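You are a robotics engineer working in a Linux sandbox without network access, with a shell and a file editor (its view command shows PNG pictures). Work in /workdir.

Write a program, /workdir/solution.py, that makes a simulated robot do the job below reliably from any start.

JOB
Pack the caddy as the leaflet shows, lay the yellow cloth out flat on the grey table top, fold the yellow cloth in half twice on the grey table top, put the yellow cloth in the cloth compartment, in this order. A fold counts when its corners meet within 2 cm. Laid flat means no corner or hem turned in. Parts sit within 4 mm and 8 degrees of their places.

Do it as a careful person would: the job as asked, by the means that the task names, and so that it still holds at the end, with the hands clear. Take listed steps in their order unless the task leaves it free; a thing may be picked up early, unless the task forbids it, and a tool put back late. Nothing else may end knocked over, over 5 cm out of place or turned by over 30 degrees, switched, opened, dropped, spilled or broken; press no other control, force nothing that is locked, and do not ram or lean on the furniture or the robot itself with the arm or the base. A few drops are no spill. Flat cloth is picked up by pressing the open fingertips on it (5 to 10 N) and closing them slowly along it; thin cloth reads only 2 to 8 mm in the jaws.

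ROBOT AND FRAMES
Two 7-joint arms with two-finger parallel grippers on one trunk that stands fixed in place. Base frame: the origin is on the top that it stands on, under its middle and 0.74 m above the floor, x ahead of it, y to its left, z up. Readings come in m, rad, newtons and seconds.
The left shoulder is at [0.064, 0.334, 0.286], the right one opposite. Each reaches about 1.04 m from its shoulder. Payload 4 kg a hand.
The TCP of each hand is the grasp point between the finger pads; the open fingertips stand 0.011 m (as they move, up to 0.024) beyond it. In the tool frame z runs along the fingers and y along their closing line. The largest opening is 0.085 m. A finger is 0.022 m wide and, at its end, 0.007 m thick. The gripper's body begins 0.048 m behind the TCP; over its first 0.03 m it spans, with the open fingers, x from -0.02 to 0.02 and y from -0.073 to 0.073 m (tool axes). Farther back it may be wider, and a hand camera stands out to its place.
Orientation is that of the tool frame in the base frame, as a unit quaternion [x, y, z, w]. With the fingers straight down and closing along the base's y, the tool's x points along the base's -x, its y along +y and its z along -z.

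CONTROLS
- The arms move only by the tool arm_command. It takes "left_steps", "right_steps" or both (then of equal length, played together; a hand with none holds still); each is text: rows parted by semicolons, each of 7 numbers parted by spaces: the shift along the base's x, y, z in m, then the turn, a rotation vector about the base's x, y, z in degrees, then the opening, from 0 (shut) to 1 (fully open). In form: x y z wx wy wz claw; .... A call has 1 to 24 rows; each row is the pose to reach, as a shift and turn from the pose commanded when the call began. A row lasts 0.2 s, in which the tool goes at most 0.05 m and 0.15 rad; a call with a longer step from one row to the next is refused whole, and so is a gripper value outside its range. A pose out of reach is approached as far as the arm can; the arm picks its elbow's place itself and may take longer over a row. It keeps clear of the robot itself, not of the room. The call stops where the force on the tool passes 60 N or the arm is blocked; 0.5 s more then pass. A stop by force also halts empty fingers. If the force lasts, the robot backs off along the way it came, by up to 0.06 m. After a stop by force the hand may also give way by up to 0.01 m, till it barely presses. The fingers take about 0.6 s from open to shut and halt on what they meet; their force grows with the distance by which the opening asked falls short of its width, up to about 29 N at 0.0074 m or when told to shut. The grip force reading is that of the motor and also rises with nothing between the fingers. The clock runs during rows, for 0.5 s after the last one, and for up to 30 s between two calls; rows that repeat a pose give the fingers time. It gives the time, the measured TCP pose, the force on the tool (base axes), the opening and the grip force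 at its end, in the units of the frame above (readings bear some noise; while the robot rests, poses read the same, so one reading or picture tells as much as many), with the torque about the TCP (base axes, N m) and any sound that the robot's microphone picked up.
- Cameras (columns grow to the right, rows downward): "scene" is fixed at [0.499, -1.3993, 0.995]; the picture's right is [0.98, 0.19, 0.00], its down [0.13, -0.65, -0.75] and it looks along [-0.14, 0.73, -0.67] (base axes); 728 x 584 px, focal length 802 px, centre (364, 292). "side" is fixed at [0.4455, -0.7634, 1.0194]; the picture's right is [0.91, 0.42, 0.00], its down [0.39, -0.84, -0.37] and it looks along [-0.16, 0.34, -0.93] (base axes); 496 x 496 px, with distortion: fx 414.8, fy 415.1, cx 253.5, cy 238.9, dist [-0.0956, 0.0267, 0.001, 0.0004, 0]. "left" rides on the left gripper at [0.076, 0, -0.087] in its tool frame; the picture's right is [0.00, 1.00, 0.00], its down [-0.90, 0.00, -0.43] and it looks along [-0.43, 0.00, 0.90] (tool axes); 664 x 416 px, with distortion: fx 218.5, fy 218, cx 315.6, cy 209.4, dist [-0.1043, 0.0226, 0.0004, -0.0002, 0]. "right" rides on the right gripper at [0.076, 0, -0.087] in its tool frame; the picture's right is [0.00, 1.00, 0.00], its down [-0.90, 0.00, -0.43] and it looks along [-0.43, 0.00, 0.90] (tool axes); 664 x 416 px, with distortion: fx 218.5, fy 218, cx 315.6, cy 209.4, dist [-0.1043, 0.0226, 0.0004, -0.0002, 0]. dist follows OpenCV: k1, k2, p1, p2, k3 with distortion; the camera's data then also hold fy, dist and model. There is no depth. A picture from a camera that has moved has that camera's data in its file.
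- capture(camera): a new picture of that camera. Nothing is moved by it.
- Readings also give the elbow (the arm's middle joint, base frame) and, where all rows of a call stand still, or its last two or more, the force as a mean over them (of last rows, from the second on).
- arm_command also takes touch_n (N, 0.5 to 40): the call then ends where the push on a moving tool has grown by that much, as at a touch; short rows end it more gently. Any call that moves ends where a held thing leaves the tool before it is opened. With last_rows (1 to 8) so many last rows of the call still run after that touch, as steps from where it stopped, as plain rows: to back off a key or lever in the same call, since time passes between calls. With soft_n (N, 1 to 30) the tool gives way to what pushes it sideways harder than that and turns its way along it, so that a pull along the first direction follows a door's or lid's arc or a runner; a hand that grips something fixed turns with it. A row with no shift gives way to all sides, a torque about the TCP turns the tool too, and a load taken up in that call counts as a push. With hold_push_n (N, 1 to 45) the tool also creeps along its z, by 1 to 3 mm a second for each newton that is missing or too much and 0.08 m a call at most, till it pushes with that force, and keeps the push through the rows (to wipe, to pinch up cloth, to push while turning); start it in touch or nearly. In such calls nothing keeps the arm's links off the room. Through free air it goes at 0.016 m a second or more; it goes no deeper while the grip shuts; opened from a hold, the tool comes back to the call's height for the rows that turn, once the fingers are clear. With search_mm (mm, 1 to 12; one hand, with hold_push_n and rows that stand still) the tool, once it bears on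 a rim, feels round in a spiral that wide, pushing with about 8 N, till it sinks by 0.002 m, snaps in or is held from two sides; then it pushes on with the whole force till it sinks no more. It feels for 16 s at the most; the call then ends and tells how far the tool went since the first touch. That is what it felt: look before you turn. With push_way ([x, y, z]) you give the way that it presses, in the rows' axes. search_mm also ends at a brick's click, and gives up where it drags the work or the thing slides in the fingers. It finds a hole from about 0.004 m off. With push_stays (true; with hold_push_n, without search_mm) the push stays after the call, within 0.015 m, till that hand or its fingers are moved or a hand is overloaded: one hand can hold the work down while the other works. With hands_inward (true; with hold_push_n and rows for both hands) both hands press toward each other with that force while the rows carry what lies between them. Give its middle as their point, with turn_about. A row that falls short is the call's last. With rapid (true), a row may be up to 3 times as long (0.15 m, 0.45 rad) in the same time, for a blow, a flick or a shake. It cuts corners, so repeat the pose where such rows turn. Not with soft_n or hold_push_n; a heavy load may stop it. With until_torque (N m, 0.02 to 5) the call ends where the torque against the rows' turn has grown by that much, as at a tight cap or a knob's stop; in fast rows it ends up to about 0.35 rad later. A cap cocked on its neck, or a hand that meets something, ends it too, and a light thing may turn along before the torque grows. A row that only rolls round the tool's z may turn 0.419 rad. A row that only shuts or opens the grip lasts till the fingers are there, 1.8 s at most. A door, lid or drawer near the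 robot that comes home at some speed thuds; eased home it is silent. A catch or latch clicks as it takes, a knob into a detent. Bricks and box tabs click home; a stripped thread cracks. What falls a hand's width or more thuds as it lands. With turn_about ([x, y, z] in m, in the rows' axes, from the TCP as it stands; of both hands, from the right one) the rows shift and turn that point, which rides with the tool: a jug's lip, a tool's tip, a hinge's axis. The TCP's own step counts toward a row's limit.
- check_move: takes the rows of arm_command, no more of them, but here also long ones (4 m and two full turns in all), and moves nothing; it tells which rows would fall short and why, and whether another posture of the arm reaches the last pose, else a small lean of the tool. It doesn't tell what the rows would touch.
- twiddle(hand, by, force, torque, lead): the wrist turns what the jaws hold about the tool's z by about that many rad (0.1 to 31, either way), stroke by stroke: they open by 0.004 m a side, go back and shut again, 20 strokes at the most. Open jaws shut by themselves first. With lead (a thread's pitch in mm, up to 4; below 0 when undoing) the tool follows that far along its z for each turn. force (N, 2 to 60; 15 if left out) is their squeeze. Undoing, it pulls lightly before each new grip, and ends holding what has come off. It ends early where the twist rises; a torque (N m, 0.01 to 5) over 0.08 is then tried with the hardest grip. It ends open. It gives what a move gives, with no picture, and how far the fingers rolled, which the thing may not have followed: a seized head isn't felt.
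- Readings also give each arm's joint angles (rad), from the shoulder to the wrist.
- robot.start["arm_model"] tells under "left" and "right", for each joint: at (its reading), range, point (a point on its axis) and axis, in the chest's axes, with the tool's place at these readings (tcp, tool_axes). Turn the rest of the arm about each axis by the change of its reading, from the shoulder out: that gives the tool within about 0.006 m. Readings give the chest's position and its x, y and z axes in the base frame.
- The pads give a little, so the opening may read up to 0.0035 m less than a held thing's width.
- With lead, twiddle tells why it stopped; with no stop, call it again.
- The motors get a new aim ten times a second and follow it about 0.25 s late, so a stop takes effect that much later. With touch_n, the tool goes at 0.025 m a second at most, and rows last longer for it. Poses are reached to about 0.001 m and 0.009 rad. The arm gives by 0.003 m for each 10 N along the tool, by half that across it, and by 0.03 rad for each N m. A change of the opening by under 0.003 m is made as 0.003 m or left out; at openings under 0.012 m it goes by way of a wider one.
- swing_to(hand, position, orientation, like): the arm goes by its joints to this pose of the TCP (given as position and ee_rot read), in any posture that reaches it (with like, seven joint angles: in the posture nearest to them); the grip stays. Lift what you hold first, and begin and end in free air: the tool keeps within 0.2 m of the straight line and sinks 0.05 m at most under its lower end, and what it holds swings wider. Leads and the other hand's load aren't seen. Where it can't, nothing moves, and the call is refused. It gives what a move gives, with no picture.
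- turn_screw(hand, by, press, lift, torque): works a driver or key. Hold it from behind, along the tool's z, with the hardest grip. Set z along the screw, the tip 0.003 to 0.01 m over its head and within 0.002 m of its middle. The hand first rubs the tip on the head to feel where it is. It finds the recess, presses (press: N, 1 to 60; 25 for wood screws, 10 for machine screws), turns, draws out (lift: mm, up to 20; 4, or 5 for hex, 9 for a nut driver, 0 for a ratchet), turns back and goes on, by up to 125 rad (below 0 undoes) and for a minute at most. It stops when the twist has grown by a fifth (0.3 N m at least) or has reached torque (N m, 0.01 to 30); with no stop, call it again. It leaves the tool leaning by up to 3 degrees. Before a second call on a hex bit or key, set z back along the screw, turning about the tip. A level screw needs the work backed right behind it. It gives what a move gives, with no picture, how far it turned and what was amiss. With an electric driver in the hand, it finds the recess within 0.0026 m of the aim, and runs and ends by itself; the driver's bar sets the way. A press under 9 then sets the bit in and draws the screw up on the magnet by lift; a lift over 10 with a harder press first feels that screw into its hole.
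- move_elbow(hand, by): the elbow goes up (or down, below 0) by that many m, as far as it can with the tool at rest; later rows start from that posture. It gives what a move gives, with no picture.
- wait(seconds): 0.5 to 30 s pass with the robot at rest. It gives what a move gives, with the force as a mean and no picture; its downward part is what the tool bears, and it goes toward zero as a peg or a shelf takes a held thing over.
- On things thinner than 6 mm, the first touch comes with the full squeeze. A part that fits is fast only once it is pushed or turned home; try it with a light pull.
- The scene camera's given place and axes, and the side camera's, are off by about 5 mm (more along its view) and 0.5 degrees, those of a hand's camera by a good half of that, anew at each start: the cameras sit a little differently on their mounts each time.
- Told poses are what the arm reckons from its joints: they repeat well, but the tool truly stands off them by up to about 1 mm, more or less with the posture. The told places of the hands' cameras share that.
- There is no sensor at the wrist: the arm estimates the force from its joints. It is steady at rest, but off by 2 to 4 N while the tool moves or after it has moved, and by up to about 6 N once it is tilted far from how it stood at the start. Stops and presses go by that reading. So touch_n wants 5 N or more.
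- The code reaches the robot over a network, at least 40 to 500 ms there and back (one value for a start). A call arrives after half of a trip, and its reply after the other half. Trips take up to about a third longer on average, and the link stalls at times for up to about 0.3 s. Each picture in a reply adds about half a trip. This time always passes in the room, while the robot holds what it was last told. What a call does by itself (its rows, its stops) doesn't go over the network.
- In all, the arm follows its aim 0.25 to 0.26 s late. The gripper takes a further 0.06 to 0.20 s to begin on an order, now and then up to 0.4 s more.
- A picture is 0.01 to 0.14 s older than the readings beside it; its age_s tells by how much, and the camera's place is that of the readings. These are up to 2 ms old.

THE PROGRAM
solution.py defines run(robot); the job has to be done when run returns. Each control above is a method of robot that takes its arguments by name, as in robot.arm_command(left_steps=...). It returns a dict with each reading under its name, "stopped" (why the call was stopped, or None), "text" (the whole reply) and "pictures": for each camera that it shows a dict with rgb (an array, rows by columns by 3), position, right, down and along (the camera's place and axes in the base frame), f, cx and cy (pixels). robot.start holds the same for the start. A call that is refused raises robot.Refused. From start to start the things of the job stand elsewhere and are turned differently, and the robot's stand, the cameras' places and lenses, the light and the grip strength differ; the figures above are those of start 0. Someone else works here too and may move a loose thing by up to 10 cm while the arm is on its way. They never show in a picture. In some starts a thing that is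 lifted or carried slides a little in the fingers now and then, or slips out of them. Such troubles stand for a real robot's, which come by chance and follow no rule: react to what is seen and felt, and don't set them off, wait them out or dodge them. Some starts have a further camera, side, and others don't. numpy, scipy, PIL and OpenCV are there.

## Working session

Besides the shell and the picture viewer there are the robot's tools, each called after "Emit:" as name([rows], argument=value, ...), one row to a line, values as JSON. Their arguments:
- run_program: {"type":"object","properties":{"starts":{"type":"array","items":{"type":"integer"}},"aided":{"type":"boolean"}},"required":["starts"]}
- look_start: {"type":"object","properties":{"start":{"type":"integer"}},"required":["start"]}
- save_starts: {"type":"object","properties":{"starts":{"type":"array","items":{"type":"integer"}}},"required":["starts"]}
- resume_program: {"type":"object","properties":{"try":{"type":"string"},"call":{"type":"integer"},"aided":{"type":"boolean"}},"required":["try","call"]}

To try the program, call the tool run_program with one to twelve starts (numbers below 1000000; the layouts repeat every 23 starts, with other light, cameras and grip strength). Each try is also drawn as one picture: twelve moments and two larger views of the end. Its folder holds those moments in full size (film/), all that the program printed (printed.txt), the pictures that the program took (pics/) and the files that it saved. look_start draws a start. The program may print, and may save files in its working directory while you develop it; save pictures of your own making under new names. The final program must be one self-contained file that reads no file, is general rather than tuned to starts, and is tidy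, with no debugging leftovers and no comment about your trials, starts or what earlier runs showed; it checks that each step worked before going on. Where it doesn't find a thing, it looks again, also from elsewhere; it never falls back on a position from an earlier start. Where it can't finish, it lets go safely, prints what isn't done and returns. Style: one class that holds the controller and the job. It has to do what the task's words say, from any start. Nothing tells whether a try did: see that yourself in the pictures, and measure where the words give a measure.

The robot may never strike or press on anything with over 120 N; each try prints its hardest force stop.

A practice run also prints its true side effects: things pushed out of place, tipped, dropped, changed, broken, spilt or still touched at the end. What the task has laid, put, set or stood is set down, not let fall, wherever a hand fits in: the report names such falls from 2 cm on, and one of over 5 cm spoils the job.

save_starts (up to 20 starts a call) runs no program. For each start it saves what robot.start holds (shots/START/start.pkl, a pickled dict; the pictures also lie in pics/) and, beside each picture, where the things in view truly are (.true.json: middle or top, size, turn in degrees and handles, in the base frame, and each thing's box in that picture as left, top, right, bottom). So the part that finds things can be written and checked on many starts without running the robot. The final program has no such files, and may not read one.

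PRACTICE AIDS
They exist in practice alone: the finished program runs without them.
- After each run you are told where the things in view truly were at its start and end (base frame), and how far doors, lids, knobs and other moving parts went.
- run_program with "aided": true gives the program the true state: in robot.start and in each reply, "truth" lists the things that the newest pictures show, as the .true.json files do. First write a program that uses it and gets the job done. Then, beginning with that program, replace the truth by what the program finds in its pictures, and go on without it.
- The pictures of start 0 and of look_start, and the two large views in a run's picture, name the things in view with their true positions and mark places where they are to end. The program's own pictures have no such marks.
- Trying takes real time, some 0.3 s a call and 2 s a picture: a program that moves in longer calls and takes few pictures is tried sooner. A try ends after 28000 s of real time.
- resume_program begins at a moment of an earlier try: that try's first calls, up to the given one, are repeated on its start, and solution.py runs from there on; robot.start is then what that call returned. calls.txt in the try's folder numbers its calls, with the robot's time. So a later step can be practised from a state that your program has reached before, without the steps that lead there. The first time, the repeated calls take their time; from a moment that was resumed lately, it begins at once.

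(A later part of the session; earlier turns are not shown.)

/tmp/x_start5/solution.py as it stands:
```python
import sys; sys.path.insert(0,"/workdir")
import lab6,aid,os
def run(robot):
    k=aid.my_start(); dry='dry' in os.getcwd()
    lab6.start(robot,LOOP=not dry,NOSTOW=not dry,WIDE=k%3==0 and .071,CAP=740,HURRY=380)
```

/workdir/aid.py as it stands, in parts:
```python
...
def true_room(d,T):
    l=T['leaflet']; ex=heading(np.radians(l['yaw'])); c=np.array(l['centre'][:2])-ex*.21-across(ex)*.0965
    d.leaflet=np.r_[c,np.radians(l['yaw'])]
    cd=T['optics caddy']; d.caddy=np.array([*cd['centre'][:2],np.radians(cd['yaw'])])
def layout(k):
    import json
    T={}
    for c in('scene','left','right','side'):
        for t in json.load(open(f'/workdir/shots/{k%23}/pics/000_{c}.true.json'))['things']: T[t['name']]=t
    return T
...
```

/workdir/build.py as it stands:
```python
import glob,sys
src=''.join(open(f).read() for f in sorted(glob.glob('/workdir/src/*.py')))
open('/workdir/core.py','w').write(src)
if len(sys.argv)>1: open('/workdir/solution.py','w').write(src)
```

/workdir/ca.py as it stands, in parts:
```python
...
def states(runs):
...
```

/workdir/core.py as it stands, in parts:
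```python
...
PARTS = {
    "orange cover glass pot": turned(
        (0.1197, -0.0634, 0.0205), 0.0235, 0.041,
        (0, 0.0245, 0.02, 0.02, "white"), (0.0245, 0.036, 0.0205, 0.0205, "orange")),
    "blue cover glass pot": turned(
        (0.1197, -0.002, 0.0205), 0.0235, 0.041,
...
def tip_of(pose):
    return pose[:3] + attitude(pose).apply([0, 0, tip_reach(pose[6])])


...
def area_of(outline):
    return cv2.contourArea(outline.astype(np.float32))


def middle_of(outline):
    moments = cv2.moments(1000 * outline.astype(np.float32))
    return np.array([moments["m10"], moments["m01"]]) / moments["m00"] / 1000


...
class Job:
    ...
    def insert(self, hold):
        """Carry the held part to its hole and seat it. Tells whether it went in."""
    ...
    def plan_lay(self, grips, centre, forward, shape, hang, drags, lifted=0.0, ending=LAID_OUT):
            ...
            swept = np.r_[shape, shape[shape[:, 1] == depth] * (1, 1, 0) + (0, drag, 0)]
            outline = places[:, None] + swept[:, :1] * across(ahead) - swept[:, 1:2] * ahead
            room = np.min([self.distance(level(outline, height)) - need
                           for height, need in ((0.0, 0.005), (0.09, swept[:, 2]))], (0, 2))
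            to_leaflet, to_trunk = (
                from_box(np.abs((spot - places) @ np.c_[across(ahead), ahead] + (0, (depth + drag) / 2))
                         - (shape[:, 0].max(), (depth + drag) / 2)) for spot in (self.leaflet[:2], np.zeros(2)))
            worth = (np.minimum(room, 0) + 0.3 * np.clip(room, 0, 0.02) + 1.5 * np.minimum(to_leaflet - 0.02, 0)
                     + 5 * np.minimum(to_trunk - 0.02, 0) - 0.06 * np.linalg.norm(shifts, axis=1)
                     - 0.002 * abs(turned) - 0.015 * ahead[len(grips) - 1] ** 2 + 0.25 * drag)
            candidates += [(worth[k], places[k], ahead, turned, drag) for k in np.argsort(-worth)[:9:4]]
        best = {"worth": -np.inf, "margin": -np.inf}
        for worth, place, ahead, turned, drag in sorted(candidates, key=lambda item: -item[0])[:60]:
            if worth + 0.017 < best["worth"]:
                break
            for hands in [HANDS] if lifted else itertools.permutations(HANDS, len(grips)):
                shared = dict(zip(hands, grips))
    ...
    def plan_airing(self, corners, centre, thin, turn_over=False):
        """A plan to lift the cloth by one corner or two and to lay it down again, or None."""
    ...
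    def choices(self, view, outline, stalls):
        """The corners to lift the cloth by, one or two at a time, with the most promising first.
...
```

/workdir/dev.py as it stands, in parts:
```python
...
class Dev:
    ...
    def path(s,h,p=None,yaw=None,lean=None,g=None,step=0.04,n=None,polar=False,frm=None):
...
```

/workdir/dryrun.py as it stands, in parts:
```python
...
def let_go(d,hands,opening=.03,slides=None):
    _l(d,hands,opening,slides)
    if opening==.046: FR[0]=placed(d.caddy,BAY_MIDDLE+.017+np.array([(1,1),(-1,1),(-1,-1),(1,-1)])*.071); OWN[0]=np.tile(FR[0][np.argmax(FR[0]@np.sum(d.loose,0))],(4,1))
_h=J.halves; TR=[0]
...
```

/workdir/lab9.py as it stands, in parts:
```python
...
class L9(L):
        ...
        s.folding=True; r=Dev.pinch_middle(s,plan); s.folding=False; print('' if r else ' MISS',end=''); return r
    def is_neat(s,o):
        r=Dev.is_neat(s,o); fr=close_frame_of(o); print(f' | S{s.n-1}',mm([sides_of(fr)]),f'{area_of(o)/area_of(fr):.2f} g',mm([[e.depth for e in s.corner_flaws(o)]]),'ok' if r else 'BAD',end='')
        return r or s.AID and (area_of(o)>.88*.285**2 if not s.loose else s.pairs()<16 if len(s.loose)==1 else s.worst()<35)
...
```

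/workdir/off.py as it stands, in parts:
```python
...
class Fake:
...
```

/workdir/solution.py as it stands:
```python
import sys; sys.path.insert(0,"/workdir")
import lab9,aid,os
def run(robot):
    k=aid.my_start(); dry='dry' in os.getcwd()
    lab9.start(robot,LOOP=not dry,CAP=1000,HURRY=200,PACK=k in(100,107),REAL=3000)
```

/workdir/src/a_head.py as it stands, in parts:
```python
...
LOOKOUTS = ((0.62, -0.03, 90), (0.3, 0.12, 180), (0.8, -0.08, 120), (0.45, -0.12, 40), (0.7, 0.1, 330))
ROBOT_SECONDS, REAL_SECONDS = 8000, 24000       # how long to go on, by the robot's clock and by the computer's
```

```bash
cd /workdir; sed -i 's/    if opening==.046: FR/    if opening==.046 and np.linalg.norm(d.pose("right")[:2]-placed(d.caddy,BAY_MIDDLE))<.12: FR/' dryrun.py
sed -i 's/def is_neat(s,o):/def is_neat(s,o,*a):/; s/r=Dev.is_neat(s,o);/r=Dev.is_neat(s,o,*a);/' lab9.py
(time python3 dryrun.py 46 -10 .25 .02) > /tmp/d1 2>&1 & (time RETRY=1 python3 dryrun.py 51 30 .22 -.02) > /tmp/d2 2>&1; wait; cat /tmp/d1 /tmp/d2; cat ca.py off.py | head -60
```

```text
; 97g1/1
flat[4] S0 sides 281 281 281 281 z 50 50 50 50 >-17
f1[12]0s m32 p 0.1 0.1
  o39lr l w20 h100,110 t-140,141 r w20 h100,110 t-141,140
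  hang w30,30 z50,50,50,50 | 0,0,0 0,0,0  | S2 141,281,140,281 1.00 g 1,0,0,0 ok >9
f2[36]0s m4 p 0.2 0.1
  o39lr l* w30 h100,110 t-140,-140,141,141 r w30 h100,110 t
  hang w30,30 z50,50,50,50 | 0,0,50 0,0,50 0,0,50 0,0,50 max 0  | S4 140,140,140,140 1.00 g 1,1,0,0 ok | S4 140,140,140,140 1.00 g 1,1,0,0 ok laid 0 z 50,50,50,50 wipes | S5 140,140,140,140 1.00 g 1,1,0,0 ok
stow[71] laid 0 z 50,50,50,50 wipes | S6 142,142,142,142 1.00 g 0,0,0,0 ok K -54,88,50 -54,88,50 -54,88,50 -54,88,50 max 0 DONE
 end 0s

real	0m11.388s
user	0m10.857s
sys	0m0.185s
; 97g1/1
flat[4] S0 sides 281 281 281 281 z 50 50 50 50 >-30
f1[12]0s m6 p 0.1 0.1
  o39lr l w20 h100,140 t-140,141 r w20 h100,110 t-140,141
  o39l l w20 h100,110 t-146,135 r w20 h100,110 t-140,141
  hang w30,30 z50,50,50,50 | 0,0,0 0,0,0  | S2 140,281,141,281 1.00 g 0,0,0,1 ok
f2[39]0s m4 p 0.2 0.1
  o39lr l* w30 h100,140 t-140,-140,141,141 r w30 h100,110 t
  o39l l* w30 h100,110 t-146,-146,135,135 r w30 h100,110 t
  hang w30,30 z50,50,50,50 | 0,0,50 0,0,50 0,0,50 0,0,50 max 0  | S3 140,140,141,140 1.00 g 1,0,0,1 ok | S3 140,140,141,140 1.00 g 1,0,0,1 ok laid 0 z 50,50,50,50 wipes | S4 140,140,141,140 1.00 g 1,0,0,1 ok
stow[83] laid 0 z 50,50,50,50 wipes | S5 142,142,142,142 1.00 g 0,0,0,0 ok K -54,88,50 -54,88,50 -54,88,50 -54,88,50 max 0 DONE
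 end 0s

real	0m7.953s
user	0m7.568s
sys	0m0.188s
"""corner feature analysis"""
from off import *
def states(runs):
    J=job()
    for rr in sorted(sum([glob.glob(f'runs/{r}') for r in runs],[])):
        prev=None
        for i,s in enumerate(pickle.load(open(rr+'/shots.pkl','rb'))):
            if 'outline' not in s or 'yellow cloth' not in tr(s): continue
            C=np.array(tr(s)['yellow cloth']['own_corners'])
            if prev is not None and np.abs(C-prev).max()<.004: continue
            prev=C; J.mount['right']=s['mount']; yield rr[5:8]+'/'+rr[14:]+f':{i}',J,view(J,s),s,C
def feats(J,v,o,k):
    sp=np.arange(-.06,.0601,.001); G=np.dstack(np.meshgrid(sp,sp))+k.point
    V=np.log(J.sample(v,v['rgb'].astype(np.float32)[...,:2].sum(2),level(G,.002))+5)
    m=np.zeros(V.shape,np.uint8); cv2.fillPoly(m,[np.round((o-k.point+.06)*1000).astype(np.int32)],1)
    din=ndimage.distance_transform_edt(m); dout=ndimage.distance_transform_edt(1-m); r=np.linalg.norm(G-k.point,axis=2)
    ins=(din>3.5); S=ndimage.gaussian_filter(V*ins,2)/np.maximum(ndimage.gaussian_filter(ins*1.,2),1e-3); gr=np.hypot(*np.gradient(S))
    a=ins&(r<.035); b=ins&(r<.055)
    near=(dout>3)&(dout<7)&(r<.03); far=(dout>18)&(dout<28)&(r<.05)
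    # sharpness of the tip: distance from the tip to where its two edges' lines meet
    i=np.linalg.norm(o-k.point,axis=1).argmin(); L=[]
    for w in(1,-1):
        P=o[(i+w*np.arange(4,18))%len(o)]; c=P.mean(0); d=np.linalg.svd(P-c)[2][0]; L.append((c,d,np.std((P-c)@across(d))))
    t=np.linalg.lstsq(np.c_[L[0][1],-L[1][1]],L[1][0]-L[0][0],rcond=None)[0]; gap=np.linalg.norm(L[0][0]+t[0]*L[0][1]-k.point)
    return dict(off=abs(k.angle-np.pi/2),acute=max(np.pi/2-k.angle,0),minl=min(k.lengths.min(),.12),maxl=min(k.lengths.max(),.2),g35=np.log(gr[a].mean()+1e-3) if a.any() else -4,g55=np.log(gr[b].mean()+1e-3),shadow=np.median(V[far])-np.median(V[near]),gap=min(gap,.015),wob=L[0][2]+L[1][2],far=np.linalg.norm(k.point-middle_of(o)))
if __name__=='__main__':
    X=[];Y=[];A=[];names=[]
    for name,J,v,s,C in states(sys.argv[1:]):
        o=s['outline']
        for k in corners_of(o):
            f=feats(J,v,o,k); X.append(list(f.values())); Y.append(np.linalg.norm(C[:,:2]-k.point,axis=1).min()<.012); A.append(area_of(o)/.285**2); names.append(name)
    X=np.array(X);Y=np.array(Y);A=np.array(A); print(len(Y),Y.mean())
    def auc(x,y): return (x[y][:,None]>x[~y]).mean()
    for lo,hi in((0,.4),(.4,1.1)):
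        m=(A>lo)&(A<=hi); print('area',lo,hi,m.sum(),Y[m].mean(),{n:round(auc(X[m,i],Y[m]),2) for i,n in enumerate(f)})
    Z=(X-X.mean(0))/X.std(0); w=optimize.minimize(lambda w:np.logaddexp(0,-(2*Y-1)*(Z@w[1:]+w[0])).sum()+.5*w[1:]@w[1:],np.zeros(len(f)+1)).x
    print({n:(round(a,2),round(a/b,1)) for n,a,b in zip(f,w[1:],X.std(0))},auc(Z@w[1:],Y),auc((Z@w[1:])[A<.4],Y[A<.4])); print('mean true',X[Y].mean(0),'\nfalse',X[~Y].mean(0))
    sc=Z@w[1:]+w[0]; names=np.array(names)
    print('top-1 right',np.mean([Y[names==n][sc[names==n].argmax()] for n in set(names[A<.4])]))
"""offline helpers"""
import pickle,glob,sys,time
from core import *
import core
from mont import montage,save
np.set_printoptions(precision=4,suppress=True,linewidth=200)
class Fake:
    def __init__(s,k): s.start=pickle.load(open(f'/workdir/shots/{k%23}/start.pkl','rb'))
def job(k=0): return Job(Fake(k))
def shots(run): return pickle.load(open(glob.glob(f'/workdir/runs/{run}')[0]+'/shots.pkl','rb'))
def tr(s): return {a['name']:a for a in s['truth'] or []}
from aid import layout
np.set_printoptions(precision=4,suppress=True,linewidth=200)
def view(j,s):
    j.state=s['read']; return j.view_of(s['pic'],s['cam'])
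```

```bash
cd /workdir; cat > /tmp/b.py <<'E'
import sys; sys.path.insert(0,'/workdir')
from ca import *
from aid import true_room
import types
src=open('/workdir/core.py').read()
old=types.ModuleType('old'); exec(src.replace('5 * np.minimum(to_trunk','0 * np.minimum(to_trunk'),old.__dict__)
part=int(sys.argv[1]); T=time.time(); R=[]
def gap(p):
    if p is None: return None
    P=np.array([[tip_of(q)[:2] for q in path[-6:]] for path in p['paths'].values()])
    P=np.linspace(P[0],P[-1],15); P=np.linspace(P[:,1],P[:,-1],30)
    return round(np.linalg.norm(P,axis=-1).min()*1000)
for st in list(range(98,110))[part::2]:
    L=[x for x in states([f'084_start{st}']) if .15<area_of(x[3]['outline'])/.285**2<.9][:6]
    for name,J,v,s,C in L[::2]:
        out=[]
        for cls in (old.Job,Job):
            j=cls(Fake(st)); true_room(j,layout(st)); j.packed=list(PARTS); j.mount=J.mount; j.grey=J.grey
            o=s['outline']; ch=j.choices(v,o,0)
            for k,c in enumerate(ch):
                p=j.plan_airing(c,middle_of(o),False)
                if p: break
            out.append((k,len(c),gap(p),p and round(p['worth']*1000),p and round(p['margin']*1000)))
        print(name,*out,flush=True)
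    if time.time()-T>50: break
E
python3 /tmp/b.py 0 > /tmp/d1 2>&1 & python3 /tmp/b.py 1 > /tmp/d2 2>&1; wait; cat /tmp/d1 /tmp/d2
```

```text
084/98:6 (0, 1, 213, 23, 18) (0, 1, 213, 23, 18)
084/98:8 (0, 2, 138, 37, 22) (0, 2, 138, 37, 22)
084/98:20 (0, 2, 134, 33, 15) (0, 2, 134, 33, 15)
084/100:39 (0, 1, 191, 18, 20) (0, 1, 191, 18, 20)
084/100:41 (0, 2, 67, 42, 19) (0, 2, 67, 42, 19)
084/100:56 (6, 1, 220, 25, 43) (6, 1, 220, 25, 43)
084/102:6 (1, 1, 220, 23, 23) (1, 1, 220, 23, 23)
084/102:18 (0, 2, 91, 19, 20) (0, 2, 91, 19, 20)
084/102:28 (3, 1, 220, 23, 19) (3, 1, 220, 23, 19)
084/99:6 (0, 1, 220, 23, 22) (0, 1, 220, 23, 22)
084/99:9 (0, 2, 128, 36, 22) (0, 2, 128, 36, 22)
084/99:29 (0, 2, 131, 38, 22) (0, 2, 131, 38, 22)
084/101:6 (1, 1, 220, 23, 32) (1, 1, 220, 23, 32)
084/101:8 (0, 2, 5, 40, 24) (0, 2, 88, 40, 21)
084/101:10 (0, 1, 220, 26, 24) (0, 1, 220, 26, 24)
084/103:6 (0, 2, 146, 24, 9) (0, 2, 146, 24, 9)
084/103:8 (0, 2, 51, 34, 15) (0, 2, 51, 34, 15)
084/103:10 (0, 2, 51, 34, 15) (0, 2, 51, 34, 15)
084/105:6 (0, 1, 191, 18, 20) (0, 1, 191, 18, 20)
084/105:16 (0, 2, 68, 39, 23) (0, 2, 68, 39, 23)
084/105:23 (1, 1, 181, 7, 9) (1, 1, 181, 7, 9)
084/107:47 (0, 1, 220, 23, 22) (0, 1, 220, 23, 22)
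084/107:50 (0, 2, 128, 32, 25) (0, 2, 128, 32, 25)
084/107:56 (0, 2, 128, 35, 19) (0, 2, 128, 35, 19)
084/109:6 (0, 1, 220, 24, 30) (0, 1, 220, 24, 30)
084/109:8 (0, 2, 136, 4, -2) (0, 2, 136, 4, -2)
084/109:24 (1, 2, 138, 36, 25) (1, 2, 138, 36, 25)
```

```bash
cd /workdir; sed -n 100,360p src/f_pack.py
```

```text
        if lying:
            point[:2] += heading(yaw) * np.sin(pitch) * np.tan(abs(pitch)) * FINGER_WIDTH / 2
        pose = tip_pose(point, yaw, heading(yaw) * pitch, part.width)
        pose[6] = opening
        return self.unwound("right", pose)

    def best_pose(self, poses, skip, needed=-0.008):
        """Of poses for the right hand the one with the most room, also on the way down to it, or None."""
        slack = np.min([self.slack("right", raised(poses, lift), skip) for lift in (0, 0.05, 0.11)], 0)
        worth = (np.minimum(slack, 0.012) + 0.1 * np.minimum(slack, 0.04)
                 - 0.012 * np.linalg.norm(poses[:, 4:6], axis=1)
                 - 0.0004 * np.abs(poses[:, 3] - self.pose("right")[3]))
        return poses[worth.argmax()] if slack[worth.argmax()] > needed else None

    def plan_grip(self, name, stance, to_right=False, blind=()):
        """A pose to take a part in, or None. To right a fallen part, the hand leans toward its top."""
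        axis = stance[1]
        tilt = np.arccos(np.clip(axis[2], -1, 1))
        pitches = np.linspace(-0.9, 0.9, 19)
        if to_right:
            pitches = pitches[np.abs(tilt - pitches - np.pi / 2 * (tilt > 1.85)) < 0.93]
        elif tilt < 0.9:
            pitches = pitches[np.abs(pitches) < 0.65]
        ways = [(angle_of(axis) + turn, np.cos(turn) * pitch) for turn in (0, np.pi) for pitch in pitches]
        if np.sin(tilt) < 0.2:
            ways = [(yaw + turn, pitch) for yaw, pitch in ways for turn in np.radians(np.arange(0, 180, 10))]
            ways = [way for way in ways if all(np.cos(way[0] - yaw) < 0.9 for yaw in blind)]
        opening = 2 * PARTS[name].radius + (0.012 if name in self.fallen else 0.02)
        poses = np.array([self.grip_pose(name, stance, *way, opening) for way in ways])
        return self.best_pose(poses, [name], 0.002 if to_right else -0.016 if name in self.fallen else -0.008)

    def approach(self, name):
        """Bring the open fingers round a part, following it if it is moved. Gives the pose, or None."""
        part = PARTS[name]
        blind = []
        for _ in range(5):
            if name not in self.parts and not self.search_part(name):
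                return None
            foot, axis = self.parts[name]
            grip = self.plan_grip(name, (foot, axis), to_right=True) if axis[2] < 0.97 else None
            if grip is None:
                grip = self.plan_grip(name, (foot, axis), blind=blind)
            if grip is None:
                del self.parts[name]
                return None
            above = raised(grip, max(0.05, part.height - part.tips + 0.012 + part.radius * np.hypot(*grip[4:6])))
            self.rise(["right"], 0.15)
            if not (self.travel({"right": raised(above, max(0.15 - above[2], 0))}) and self.move({"right": above})):
                return None
            for lift, limit in ((above[2] - grip[2], 0.008), (0, 0.005)):
                if lift or name not in self.fallen:
                    if name not in self.note_parts(self.look()):
                        blind.append(grip[3])
                        del self.parts[name]
                        break
                if np.linalg.norm(self.parts[name][0] - foot) > limit:
                    break
                swing = np.cross(axis, self.parts[name][1])[2]
                foot, axis = self.parts[name]
                grip = self.grip_pose(name, (foot, axis), grip[3] + swing, grip[4:6] @ heading(grip[3]), grip[6])
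                if lift == 0:
                    return grip if self.move({"right": grip}) else None
                self.move({"right": raised(grip, lift)})
                if not self.move({"right": grip}, 0.005, touch_n=10):
                    if name in self.fallen and self.pose("right")[2] - grip[2] < 0.008:
                        return raised(self.pose("right"), 0.002)
                    del self.parts[name]
                    break
            self.move({"right": raised(self.pose("right"), above[2] - grip[2])}, 0.02)
        return None

    def in_hand(self, hold):
        """Where a held part's foot and axis now are; a hold has them in the tool's axes."""
        pose = self.pose("right")
        return pose[:3] + attitude(pose).apply(hold[0]), attitude(pose).apply(hold[1])

    def holds(self):
        return self.width("right") > 0.015

    def take(self, name):
        """Pick a part up and lift it over the others. Gives the hold, or None."""
        pose = self.approach(name)
        if pose is None:
            return None
        pose[6] = 0
        self.move({"right": pose})
        if not PARTS[name].width - 0.011 < self.width("right") < 2 * PARTS[name].radius + 0.004:
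            self.release(name, 0.02)
            del self.parts[name]
            return None
        pose = self.pose("right")
        foot, axis = self.parts.pop(name)
        hold = attitude(pose).inv().apply([foot - pose[:3], axis]) * (1, 0, 1)
        self.held = name
        if self.move({"right": [raised(pose, 0.02), raised(pose, 0.115 - min(foot[2], foot[2] + axis[2] * PARTS[name].height))]}, 0.02) and self.holds():
            return hold
        return self.lose()

    def lose(self):
        """Note that the held part has left the fingers. If they still have it by some piece, set it down."""
        name, pose = self.held, self.pose("right")
        if self.holds():
            self.move({"right": raised(pose, 0.03 - pose[2])}, 0.005, touch_n=6)
            self.release(name, 0.02)
        self.fallen[name] = pose[:2]
        self.held = None
        self.state = self.robot.wait(seconds=1)

    def release(self, name, gap=0.008):
        pose = self.pose("right")
        pose[6] = min(max(self.width("right"), PARTS[name].width) + gap, OPEN)
        self.held = None
        self.move({"right": pose})
        self.move({"right": raised(pose, 0.1)}, 0.025)

    def placing_poses(self, hold, foot, axis=UP):
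        """Poses that give the held part a foot and an axis, with the fingers just open."""
        yaws = np.radians(np.arange(0, 360, 10)) if abs(axis[2]) > 0.5 else angle_of(axis) + np.array([0, np.pi])
        pitches = np.arctan2(hold[1][0], -hold[1][2]) + np.arctan2(axis[:2] @ heading(yaws), axis[2])
        pitches = (pitches + np.pi) % (2 * np.pi) - np.pi
        poses = np.array([[0, 0, 0, yaw, *heading(yaw) * pitch, PARTS[self.held].width + 0.008]
                          for yaw, pitch in zip(yaws, pitches)])
        poses[:, :3] = foot - attitude(poses).apply(hold[0])
        return np.array([self.unwound("right", pose) for pose in poses])[np.abs(pitches) < 1]

    def slid(self, view, hold):
        """The hold as it is after the part may have slid down in the fingers."""
        foot, axis = self.in_hand(hold)
        fit = self.refit_part(view, self.held, foot - axis * 0.003, axis, axis[None])
        drop = (foot - fit.foot) @ axis
        return hold - np.outer((np.clip(drop, 0, 0.025) * (fit.share > 0.4), 0), hold[1])

    def set_on_table(self, hold):
        """Stand the held part on a free spot, or else lay it so that it can be stood up next."""
        name, here = self.held, self.pose("right")[:2]
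        spots = [here + step * way for step in np.arange(0, 0.3, 0.04) for way in circle(12)]
        spots = [spot for spot in [*spots, placed(self.caddy, BAY_MIDDLE)] if self.distance(level(spot, 0.01)) > 0.06
                 and np.linalg.norm(self.cloth - spot, axis=1).min(initial=1) > 0.07
                 and 0.27 < np.linalg.norm(spot - self.shoulder["right"][:2]) < 0.66
                 and spot @ heading(WALL[0]) > TABLE_FRONT + 0.08]
        stances = [(level(spot, self.support(spot)), UP) for spot in spots]
        stances += [(level(spot, self.support(spot) + PARTS[name].radius) - axis * PARTS[name].height / 2, axis)
                    for spot in spots for axis in level(circle(8), 0)]
        stances += [(level(spot, self.support(spot) + PARTS[name].height), -UP) for spot in spots]
        for foot, axis in stances:
            poses = self.placing_poses(hold, foot, axis)
            pose = self.best_pose(poses, [], 0.004) if len(poses) else None
            if pose is None or axis[2] < 0.5 and self.plan_grip(name, (foot, axis), to_right=True) is None:
                continue
            pose[6] = 0
            if not (self.travel({"right": raised(pose, 0.13)}) and self.move({"right": raised(pose, 0.03)}, 0.025)):
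                return self.lose()
            self.move({"right": raised(pose, -0.012)}, 0.003, touch_n=6)
            self.parts[name] = foot, axis
            self.fallen[name] = foot[:2]
            if axis[2] > 0.5 and not self.support(foot[:2]):
                del self.fallen[name]
            return self.release(name, 0.016)
        return self.lose()

    def before_hole(self, name, pose):
        """A pose above a part's seat from which the camera sees the hole past the part."""
        above = raised(pose, 0.11)
        eye, ray = above[:3] + attitude(above).apply(CAMERA_AT), attitude(above).apply([-0.2, 0, 1])
        shift = self.seat(name)[:2] - (eye + ray * (FOAM_TOP - eye[2]) / ray[2])[:2]
        poses = above + np.outer((1, 0.75, 0.5, 0.25, 0), np.r_[shift, np.zeros(5)])
        return poses[np.argmax(self.slack("right", poses) > 0.005)]

    def find_caddy_again(self, hold):
        """The caddy's frame by the best of the views from several sides, while the hand holds a part."""
        matches = []
        for view in itertools.islice(self.views_round(self.caddy[:2], 0.28), 3):
            held = [(self.held, *self.in_hand(hold))]
            frame = self.find_caddy(view, held)
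            if frame is not None:
                matches.append(self.match_caddy(view, held, frame[:2], 0.004, frame[2:], 0.002))
        return max(matches, key=lambda match: match[1], default=[self.caddy])[0]

    def insert(self, hold):
        """Carry the held part to its hole and seat it. Tells whether it went in."""
        name = self.held
        for _ in range(3):
            pose = self.best_pose(self.placing_poses(hold, self.seat(name)), ["caddy"])
            if pose is None:
                return False
            pose[6] = 0
            if not (self.travel({"right": self.before_hole(name, pose)}) and self.holds()):
                return False
            view = self.look()
            hold = self.slid(view, hold)
            before = self.seat(name)
            held = [(name, *self.in_hand(hold))]
            frame = self.gauge_caddy(view, held)[0]
            if frame is None:
                frame = self.find_caddy(view, held)
                if frame is None or np.linalg.norm(self.seat(name, frame) - before) < 0.004:
                    frame = self.caddy
            if np.linalg.norm(self.seat(name, frame) - before) > 0.012:
                self.caddy = self.find_caddy_again(hold)
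                continue
            self.caddy = frame
            pose[:3] = self.seat(name) - attitude(pose).apply(hold[0])
            if not (self.move({"right": [raised(pose, 0.105), raised(pose, 0.035)]}, 0.025) and self.holds()):
                return False
            self.move({"right": raised(pose, -0.006)}, 0.003, touch_n=6)
            if self.pose("right")[2] - pose[2] > 0.005:
                self.play({"right": [self.pose("right")] * 2}, hold_push_n=9, search_mm=4, push_way=[0, 0, -1])
            short = self.pose("right")[2] - pose[2]
            if short < 0.005:
                return self.holds()
            self.move({"right": raised(pose, 0.11)}, 0.02)
            if short < 0.014:       # it wedged in the hole's mouth and may have tipped in the fingers
                break
        return False

    def seated(self, name, view):
        """Whether a picture shows a part down in its hole."""
        others = [thing for thing in self.parts_over_caddy(()) if thing[0] != name
                  and np.linalg.norm(thing[1] - view["origin"]) < np.linalg.norm(self.seat(name) - view["origin"])]
        fit = self.refit_part(view, name, self.seat(name), UP, LEVEL_WAYS, others=others)
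        return fit.share > 0.3 and np.linalg.norm(fit.foot - self.seat(name)) < 0.006

    def pack_part(self, name):
        for _ in range(8):
            hold = self.take(name)
            if hold is None:
                continue
            if self.in_hand(hold)[1][2] > 0.99 and self.insert(hold):
                self.release(name)
                self.packed.append(name)
                view = self.look()
                frame = self.gauge_caddy(view)[0]
                self.caddy = self.caddy if frame is None else frame
                if self.seated(name, view):
                    return
                self.packed.remove(name)
                self.fallen[name] = self.seat(name)[:2]
            elif self.holds():
                self.set_on_table(hold)
            else:
                self.lose()
        raise Unfinished(f"the {name} could not be packed")

    def pack(self):
        """Pack the parts in the leaflet's order, and see from above that all of them sit in their holes."""
        for _ in range(3):
            for name in PARTS:
                if name not in self.packed:
                    self.pack_part(name)
            doubted = list(PARTS)
            for view in self.views_round(placed(self.caddy, (0.095, 0)), 0.2):
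                self.follow_caddy(view)
                doubted = [name for name in doubted if not self.seated(name, view)]
                if not doubted:
                    return
            for name in doubted:
                self.packed.remove(name)
                self.fallen[name] = self.seat(name)[:2]
        raise Unfinished("some parts do not stay in their holes")
```

```bash
cd /workdir; cat > /tmp/a.py <<'E'
import glob,os,re,collections
B=collections.defaultdict(list)
for d in sorted(glob.glob('/workdir/runs/*_start*')):
    try:
        real=os.path.getmtime(d+'/printed.txt')-os.path.getmtime(d+'/solution.py')
        L=open(d+'/calls.txt').read().strip().split('\n')
        B[os.path.basename(d)[:3]].append((real,L[-1][:60],len(L)))
    except Exception as e: pass
for k,v in list(B.items())[-45:]:
    r=[]
    for real,l,n in v:
        m=re.findall(r'[\d.]+',l)
        r.append((real,float(m[1]) if len(m)>1 else 0))
    print(k,len(v),'real',round(sum(a for a,b in r)/len(r)),'sim',round(sum(b for a,b in r)/len(r)),'ratio',round(sum(a for a,b in r)/max(sum(b for a,b in r),1),2))
print(v[0])
E
python3 /tmp/a.py
```

```text
039 1 real 266 sim 270 ratio 0.99
040 1 real 137 sim 240 ratio 0.57
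041 12 real 1474 sim 509 ratio 2.9
042 1 real 1314 sim 454 ratio 2.89
043 1 real 274 sim 554 ratio 0.49
044 1 real 250 sim 285 ratio 0.88
045 12 real 2054 sim 824 ratio 2.49
046 1 real 441 sim 143 ratio 3.08
047 1 real 91 sim 145 ratio 0.63
048 1 real 85 sim 140 ratio 0.61
049 1 real 135 sim 150 ratio 0.9
050 1 real 400 sim 235 ratio 1.7
051 1 real 393 sim 244 ratio 1.61
052 1 real 134 sim 240 ratio 0.56
053 1 real 44 sim 223 ratio 0.2
054 1 real 51 sim 223 ratio 0.23
055 1 real 49 sim 222 ratio 0.22
056 1 real 264 sim 282 ratio 0.94
057 1 real 127 sim 286 ratio 0.44
058 1 real 373 sim 262 ratio 1.42
059 1 real 346 sim 235 ratio 1.47
060 1 real 391 sim 234 ratio 1.67
061 1 real 418 sim 239 ratio 1.75
062 12 real 2996 sim 1141 ratio 2.62
063 12 real 2188 sim 828 ratio 2.64
064 1 real 572 sim 272 ratio 2.11
065 1 real 91 sim 261 ratio 0.35
066 1 real 326 sim 334 ratio 0.97
067 1 real 280 sim 343 ratio 0.82
068 1 real 96 sim 260 ratio 0.37
069 1 real 89 sim 255 ratio 0.35
070 1 real 117 sim 263 ratio 0.44
071 1 real 61 sim 250 ratio 0.24
072 1 real 107 sim 256 ratio 0.42
073 1 real 92 sim 254 ratio 0.36
074 1 real 106 sim 258 ratio 0.41
075 12 real 2684 sim 1022 ratio 2.63
076 1 real 387 sim 346 ratio 1.12
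077 1 real 736 sim 408 ratio 1.81
079 12 real 3047 sim 936 ratio 3.26
080 12 real 2283 sim 777 ratio 2.94
081 12 real 3444 sim 924 ratio 3.73
082 1 real 1008 sim 372 ratio 2.71
083 1 real 823 sim 469 ratio 1.76
084 12 real 2826 sim 1015 ratio 2.78
(2759.557056427002, '469 1031.8 s arm_command', 469)
```

```bash
cd /workdir; sed -i 's/^ROBOT_SECONDS, REAL_SECONDS = 8000, 24000 /ROBOT_SECONDS, REAL_SECONDS = 8000, 6950 /' src/a_head.py; cp solution.py stub_solution.py; python3 build.py x; python3 - <<'E'
import ast,re,collections,builtins
src=open('/workdir/solution.py').read(); t=ast.parse(src)
names=collections.Counter(re.findall(r'[A-Za-z_]\w*',src))
defs=[n.name for n in ast.walk(t) if isinstance(n,(ast.FunctionDef,ast.ClassDef))]
cons=[x.id for n in t.body if isinstance(n,ast.Assign) for tg in n.targets for x in ast.walk(tg) if isinstance(x,ast.Name)]
print('unused',[d for d in defs+cons if names[d]<2])
cls=[n for n in t.body if isinstance(n,ast.ClassDef) and n.name=='Job'][0]
meth={n.name for n in cls.body if isinstance(n,ast.FunctionDef)}
attrs={n.attr for n in ast.walk(cls) if isinstance(n,ast.Attribute) and isinstance(n.value,ast.Name) and n.value.id=='self'}
st={n.attr for n in ast.walk(cls) if isinstance(n,ast.Attribute) and isinstance(n.value,ast.Name) and n.value.id=='self' and isinstance(n.ctx,ast.Store)}
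print('undefined attrs',attrs-meth-st,'unused methods',meth-attrs)
G=set(cons)|{n.name for n in t.body if isinstance(n,(ast.FunctionDef,ast.ClassDef))}|set(dir(builtins))|{'np','cv2','time','itertools','collections','ndimage','optimize','Rotation'}
for f in [n for n in t.body+cls.body if isinstance(n,ast.FunctionDef)]:
    loc={n.id for n in ast.walk(f) if isinstance(n,ast.Name) and isinstance(n.ctx,ast.Store)}|{n.arg for n in ast.walk(f) if isinstance(n,ast.arg)}|{n.name for n in ast.walk(f) if isinstance(n,(ast.FunctionDef,ast.ExceptHandler))}
    use={n.id for n in ast.walk(f) if isinstance(n,ast.Name) and isinstance(n.ctx,ast.Load)}
    if use-loc-G: print('undefined',f.name,use-loc-G)
    u=loc-use-{'_','self',f.name,None}
    if u: print('unused local',f.name,u)
print(len(src.splitlines()),max(map(len,src.splitlines())), 'truth' in src, 'open(' in src)
E
grep -n "REAL_SECONDS" solution.py; cat src/f_parts.py
```

```text
unused ['__init__']
undefined attrs set() unused methods {'__init__', 'run'}
2248 153 False False
116:ROBOT_SECONDS, REAL_SECONDS = 8000, 6950       # how long to go on, by the robot's clock and by the computer's
2215:        return min(ROBOT_SECONDS - self.state["time"], (REAL_SECONDS - spent) * (self.state["time"] + 10) / (spent + 10))

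    # ---- Seeing the parts ----

    def outlines(self, view, name, foot, axis):
        """The outlines of a part's pieces in a picture with their colours, the farthest first."""
        side = unit(np.cross(axis, (0.6, 0.64, 0.48)))
        ring = circle(20) @ np.array([side, np.cross(axis, side)])
        pieces = PARTS[name].pieces
        ends = np.array([[foot + axis * z + ring * radius for z, radius in ((z0, r0), (z1, r1))]
                         for z0, z1, r0, r1, _ in pieces])
        pixels = self.project(view, ends).reshape(len(pieces), -1, 2).astype(np.float32)
        eye = (self.eye(view)[0] - foot) @ axis
        order = np.argsort([-abs((z0 + z1) / 2 - eye) for z0, z1, *_ in pieces])
        return [(cv2.convexHull(pixels[k])[:, 0], pieces[k][4]) for k in order]

    def covered(self, view, things):
        """The pixels that parts, given by name, foot and axis, cover, with a margin."""
        mask = np.zeros(view["free"].shape, np.uint8)
        for thing in things:
            for outline, _ in self.outlines(view, *thing):
                cv2.fillConvexPoly(mask, outline.round().astype(np.int32), 1)
        return cv2.dilate(mask, np.ones((9, 9), np.uint8))

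    def clues(self, view, name, others):
        """The evidence for each of a part's colours, less what other parts and the caddy account for."""
        shown = 1 - self.covered(view, others)
        colours = {piece[4] for piece in PARTS[name].pieces} - {None, None if name in self.fallen else "white"}
        clues = {colour: self.evidence(view, colour) * shown for colour in sorted(colours)}
        if "blue" in clues:
            caddy, foam = self.caddy_pixels(view) > 0, self.caddy_pixels(view, FOAM_FROM)
            value = view["hsv"][..., 2]
            usual = np.median(np.r_[value[caddy & (foam == 0) & (clues["blue"] > 0.5)], 0.9])
            brighter = np.clip((value / usual - 1.14 + 0.25 * foam) * 8, -0.2, 1)
            clues["blue"] = np.where(caddy, np.minimum(clues["blue"], brighter), clues["blue"])
        if "dark" in clues:
            blacker = np.clip((0.34 - view["hsv"][..., 2]) * 8, 0, 0.4)
            clues["dark"] = np.where(self.caddy_pixels(view, FOAM_FROM),
                                     np.minimum(clues["dark"], blacker), clues["dark"])
        return clues

    def part_scorer(self, view, clues, name, around):
        """A function that tells how well the part, at a foot and axis near a point, explains a picture.

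        It gives the sum of the evidence for the part's colours under it, and the area that shows them.
        """
        middle = self.project(view, around)
        half = int(view["focal"][0] * 0.08 / max((around - view["origin"]) @ view["axes"][:, 2], 0.1)) + 6
        zoom = max(1, min(4, 130 // half))
        corner = middle.round() - half
        shift = np.array([[1, 0, corner[0] + 0.5 / zoom - 0.5], [0, 1, corner[1] + 0.5 / zoom - 0.5]])
        shift[:, :2] /= zoom
        size = (2 * half * zoom,) * 2
        maps = [cv2.warpAffine(image, shift, size, flags=cv2.INTER_LINEAR | cv2.WARP_INVERSE_MAP)
                for image in clues.values()]
        codes = {colour: code for code, colour in enumerate(clues, 1)}

        def score(foot, axis):
            drawn = np.zeros(size, np.uint8)
            for outline, colour in self.outlines(view, name, foot, axis):
                cv2.fillConvexPoly(drawn, ((outline - shift[:, 2]) * zoom * 16).astype(np.int32),
                                   codes.get(colour, 0), shift=4)
            sums = np.zeros(2)
            for code, image in enumerate(maps, 1):
                mask = cv2.compare(drawn, code, cv2.CMP_EQ)
                sums += np.array([cv2.mean(image, mask)[0], 1]) * cv2.countNonZero(mask)
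            return sums / zoom ** 2

        return score

    def fit_part(self, score, name, foot, axis, ways, pivots=()):
        """Shift a part along given ways and swing it about given pivots till it scores best."""
        half = PARTS[name].height / 2

        def stance(values):
            turn = values[len(ways):] @ np.reshape(pivots, (-1, 3)) * 40
            swung = Rotation.from_rotvec(turn).apply(axis)
            return foot + (axis - swung) * half + values[:len(ways)] @ ways, swung

        count = len(ways) + len(pivots)
        values, total = climb(lambda trial: score(*stance(trial))[0], np.zeros(count), [0.004] * count, 6)
        return Sighting(*stance(values), total, total / max(score(*stance(values))[1], 1))

    def refit_part(self, view, name, foot, axis, ways, pivots=(), others=()):
        """Fit a part to a picture near where it is thought to be."""
        score = self.part_scorer(view, self.clues(view, name, others), name, foot + axis * PARTS[name].height / 2)
        return self.fit_part(score, name, foot, axis, ways, pivots)

    def caddy_pixels(self, view, start=-1.0):
        """The pixels that the caddy covers, from some way along it on."""
        corners = np.array([(1, 1), (1, -1), (-1, -1), (-1, 1)]) * (CADDY_SIZE[:2] / 2 + 0.003)
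        corners[:, 0] = np.maximum(corners[:, 0], start - 0.006)
        rim = np.linspace(corners, np.roll(corners, -1, 0), 9, axis=1).reshape(-1, 2)
        mask = np.zeros(view["free"].shape, np.uint8)
        for height in (0, CADDY_SIZE[2] / 2, CADDY_SIZE[2]):
            cv2.fillPoly(mask, [self.project(view, level(placed(self.caddy, rim), height)).astype(np.int32)], 1)
        return mask

    def support(self, place):
        """The height of what is under a spot: table, compartment or foam."""
        local = self.in_caddy(place)
        if (np.abs(local) > CADDY_SIZE[:2] / 2).any():
            return 0.0
        return FOAM_TOP if local[0] > FOAM_FROM else CADDY_FLOOR

    def on_table(self, place):
        """Whether a spot is on the table in front of the leaflet, clear of the robot and in its reach."""
        reach = np.linalg.norm(place - self.shoulder["right"][:2])
        return (self.room_distance(level(place, 0.01)) > 0 and place @ heading(WALL[0]) > TABLE_FRONT - 0.03
                and 0.07 < reach < 0.85 and np.linalg.norm(place) > 0.09)

    def patches(self, view, clue, name, height):
        """The area and middle of each patch of a colour that could belong to a part at some height."""
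        mask = cv2.morphologyEx((clue > 0.3).astype(np.uint8), cv2.MORPH_CLOSE, np.ones((3, 3), np.uint8))
        _, _, stats, middles = cv2.connectedComponentsWithStats(mask)
        for area, middle in zip(stats[1:, cv2.CC_STAT_AREA], middles[1:]):
            place = self.cast(view, middle, height)[0]
            pixel = (level(place, height) - view["origin"]) @ view["axes"][:, 2] / view["focal"][0]
            if 0.08 < area * (pixel / PARTS[name].radius) ** 2 < 20 and self.on_table(place):
                yield area, middle

    def find_standing(self, view, name, near=None):
        """Where a picture shows a part standing on the table, or None."""
        part = PARTS[name]
        colour = next(piece[4] for piece in part.pieces if piece[4] not in (None, "white"))
        rise = np.mean([piece[:2] for piece in part.pieces if piece[4] == colour])
        clues = self.clues(view, name, self.parts_over_caddy(()))
        clue = clues[colour] * (1 - self.caddy_pixels(view)) if colour in ("blue", "dark") else clues[colour]
        found = []
        for area, middle in self.patches(view, clue, name, rise):
            place = self.cast(view, middle, rise)[0]
            if near is not None and np.linalg.norm(place - near[:2]) > 0.16:
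                continue
            away = unit(place - view["origin"][:2]) * part.radius
            score = self.part_scorer(view, clues, name, level(place, rise))
            foot = max((level(place + share * away, 0) for share in (0, 0.4, 0.8)), key=lambda spot: score(spot, UP)[0])
            fit = self.fit_part(score, name, foot, UP, LEVEL_WAYS)
            if fit.share > 0.45 and fit.total > 0.35 * area:
                found.append(fit)
        return max(found, key=lambda fit: fit.share, default=None)

    def other_parts(self, name):
        return self.parts_over_caddy((other, *stance) for other, stance in self.parts.items() if other != name)

    def find_fallen(self, views, name, near):
        """How a part lies, leans or stands near a spot, by pictures from several sides; or None."""
        part = PARTS[name]
        clues = [self.clues(view, name, self.other_parts(name)) for view in views]
        axes = np.r_[[UP, -UP], level(circle(12), 0), level(circle(8) * 0.6, 0.8), level(circle(6) * 0.6, -0.8)]
        heights = np.abs(axes[:, 2]) * part.height / 2 + np.hypot(axes[:, 0], axes[:, 1]) * part.radius
        trials = []
        for view, own in zip(views, clues):
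            for colour, clue in own.items():
                rise = np.mean([piece[:2] for piece in part.pieces if piece[4] == colour])
                for _, middle in self.patches(view, clue, name, FOAM_TOP):
                    place = self.cast(view, middle, FOAM_TOP)[0]
                    if np.linalg.norm(place - near[:2]) > 0.2:
                        continue
                    point = level(place, FOAM_TOP)
                    scores = [self.part_scorer(other, maps, name, point) for other, maps in zip(views, clues)
                              if other is view or self.sample(other, other["free"], point[None, None]) > 0.5]

                    def score(foot, axis, scores=scores):
                        return sum(one(foot, axis) for one in scores)

                    for axis, height in zip(axes, self.support(place) + heights + axes[:, 2] * (rise - part.height / 2)):
                        foot = level(self.cast(view, middle, height)[0], height) - axis * rise
                        trials.append((score(foot, axis)[0], score, foot, axis))
        trials.sort(key=lambda trial: -trial[0])
        fits = [self.fit_part(score, name, foot, axis, np.eye(3), np.linalg.svd(axis[None])[2][1:])
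                for _, score, foot, axis in trials[:8]]
        return max((fit for fit in fits if fit.share > 0.2 and 0 < fit.foot[2] + fit.axis[2] * part.height / 2 < 0.1),
                   key=lambda fit: fit.total, default=None)

    def note_parts(self, view):
        """Bring the places of the loose parts up to date. Gives the names of those that were seen."""
        seen = []
        for name in PARTS:
            stance = self.parts.get(name)
            if name in self.packed or name == self.held or name in self.fallen and stance is None:
                continue
            if name in self.fallen:
                sighting = self.refit_part(view, name, *stance, LEVEL_WAYS, [UP], self.other_parts(name))
            else:
                sighting = self.find_standing(view, name, stance and stance[0])
            if sighting and sighting.share > 0.15:
                self.parts[name] = sighting[:2]
                seen.append(name)
        return seen
```

```bash
cd /workdir; sed -i 's/^ROBOT_SECONDS, REAL_SECONDS = 8000, 6950 /ROBOT_SECONDS, REAL_SECONDS = 8000, 7100 /' src/a_head.py; python3 build.py x; python3 -c "import solution; print(solution.REAL_SECONDS)"; cp -r src src_bak_085
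```

```text
7100
```

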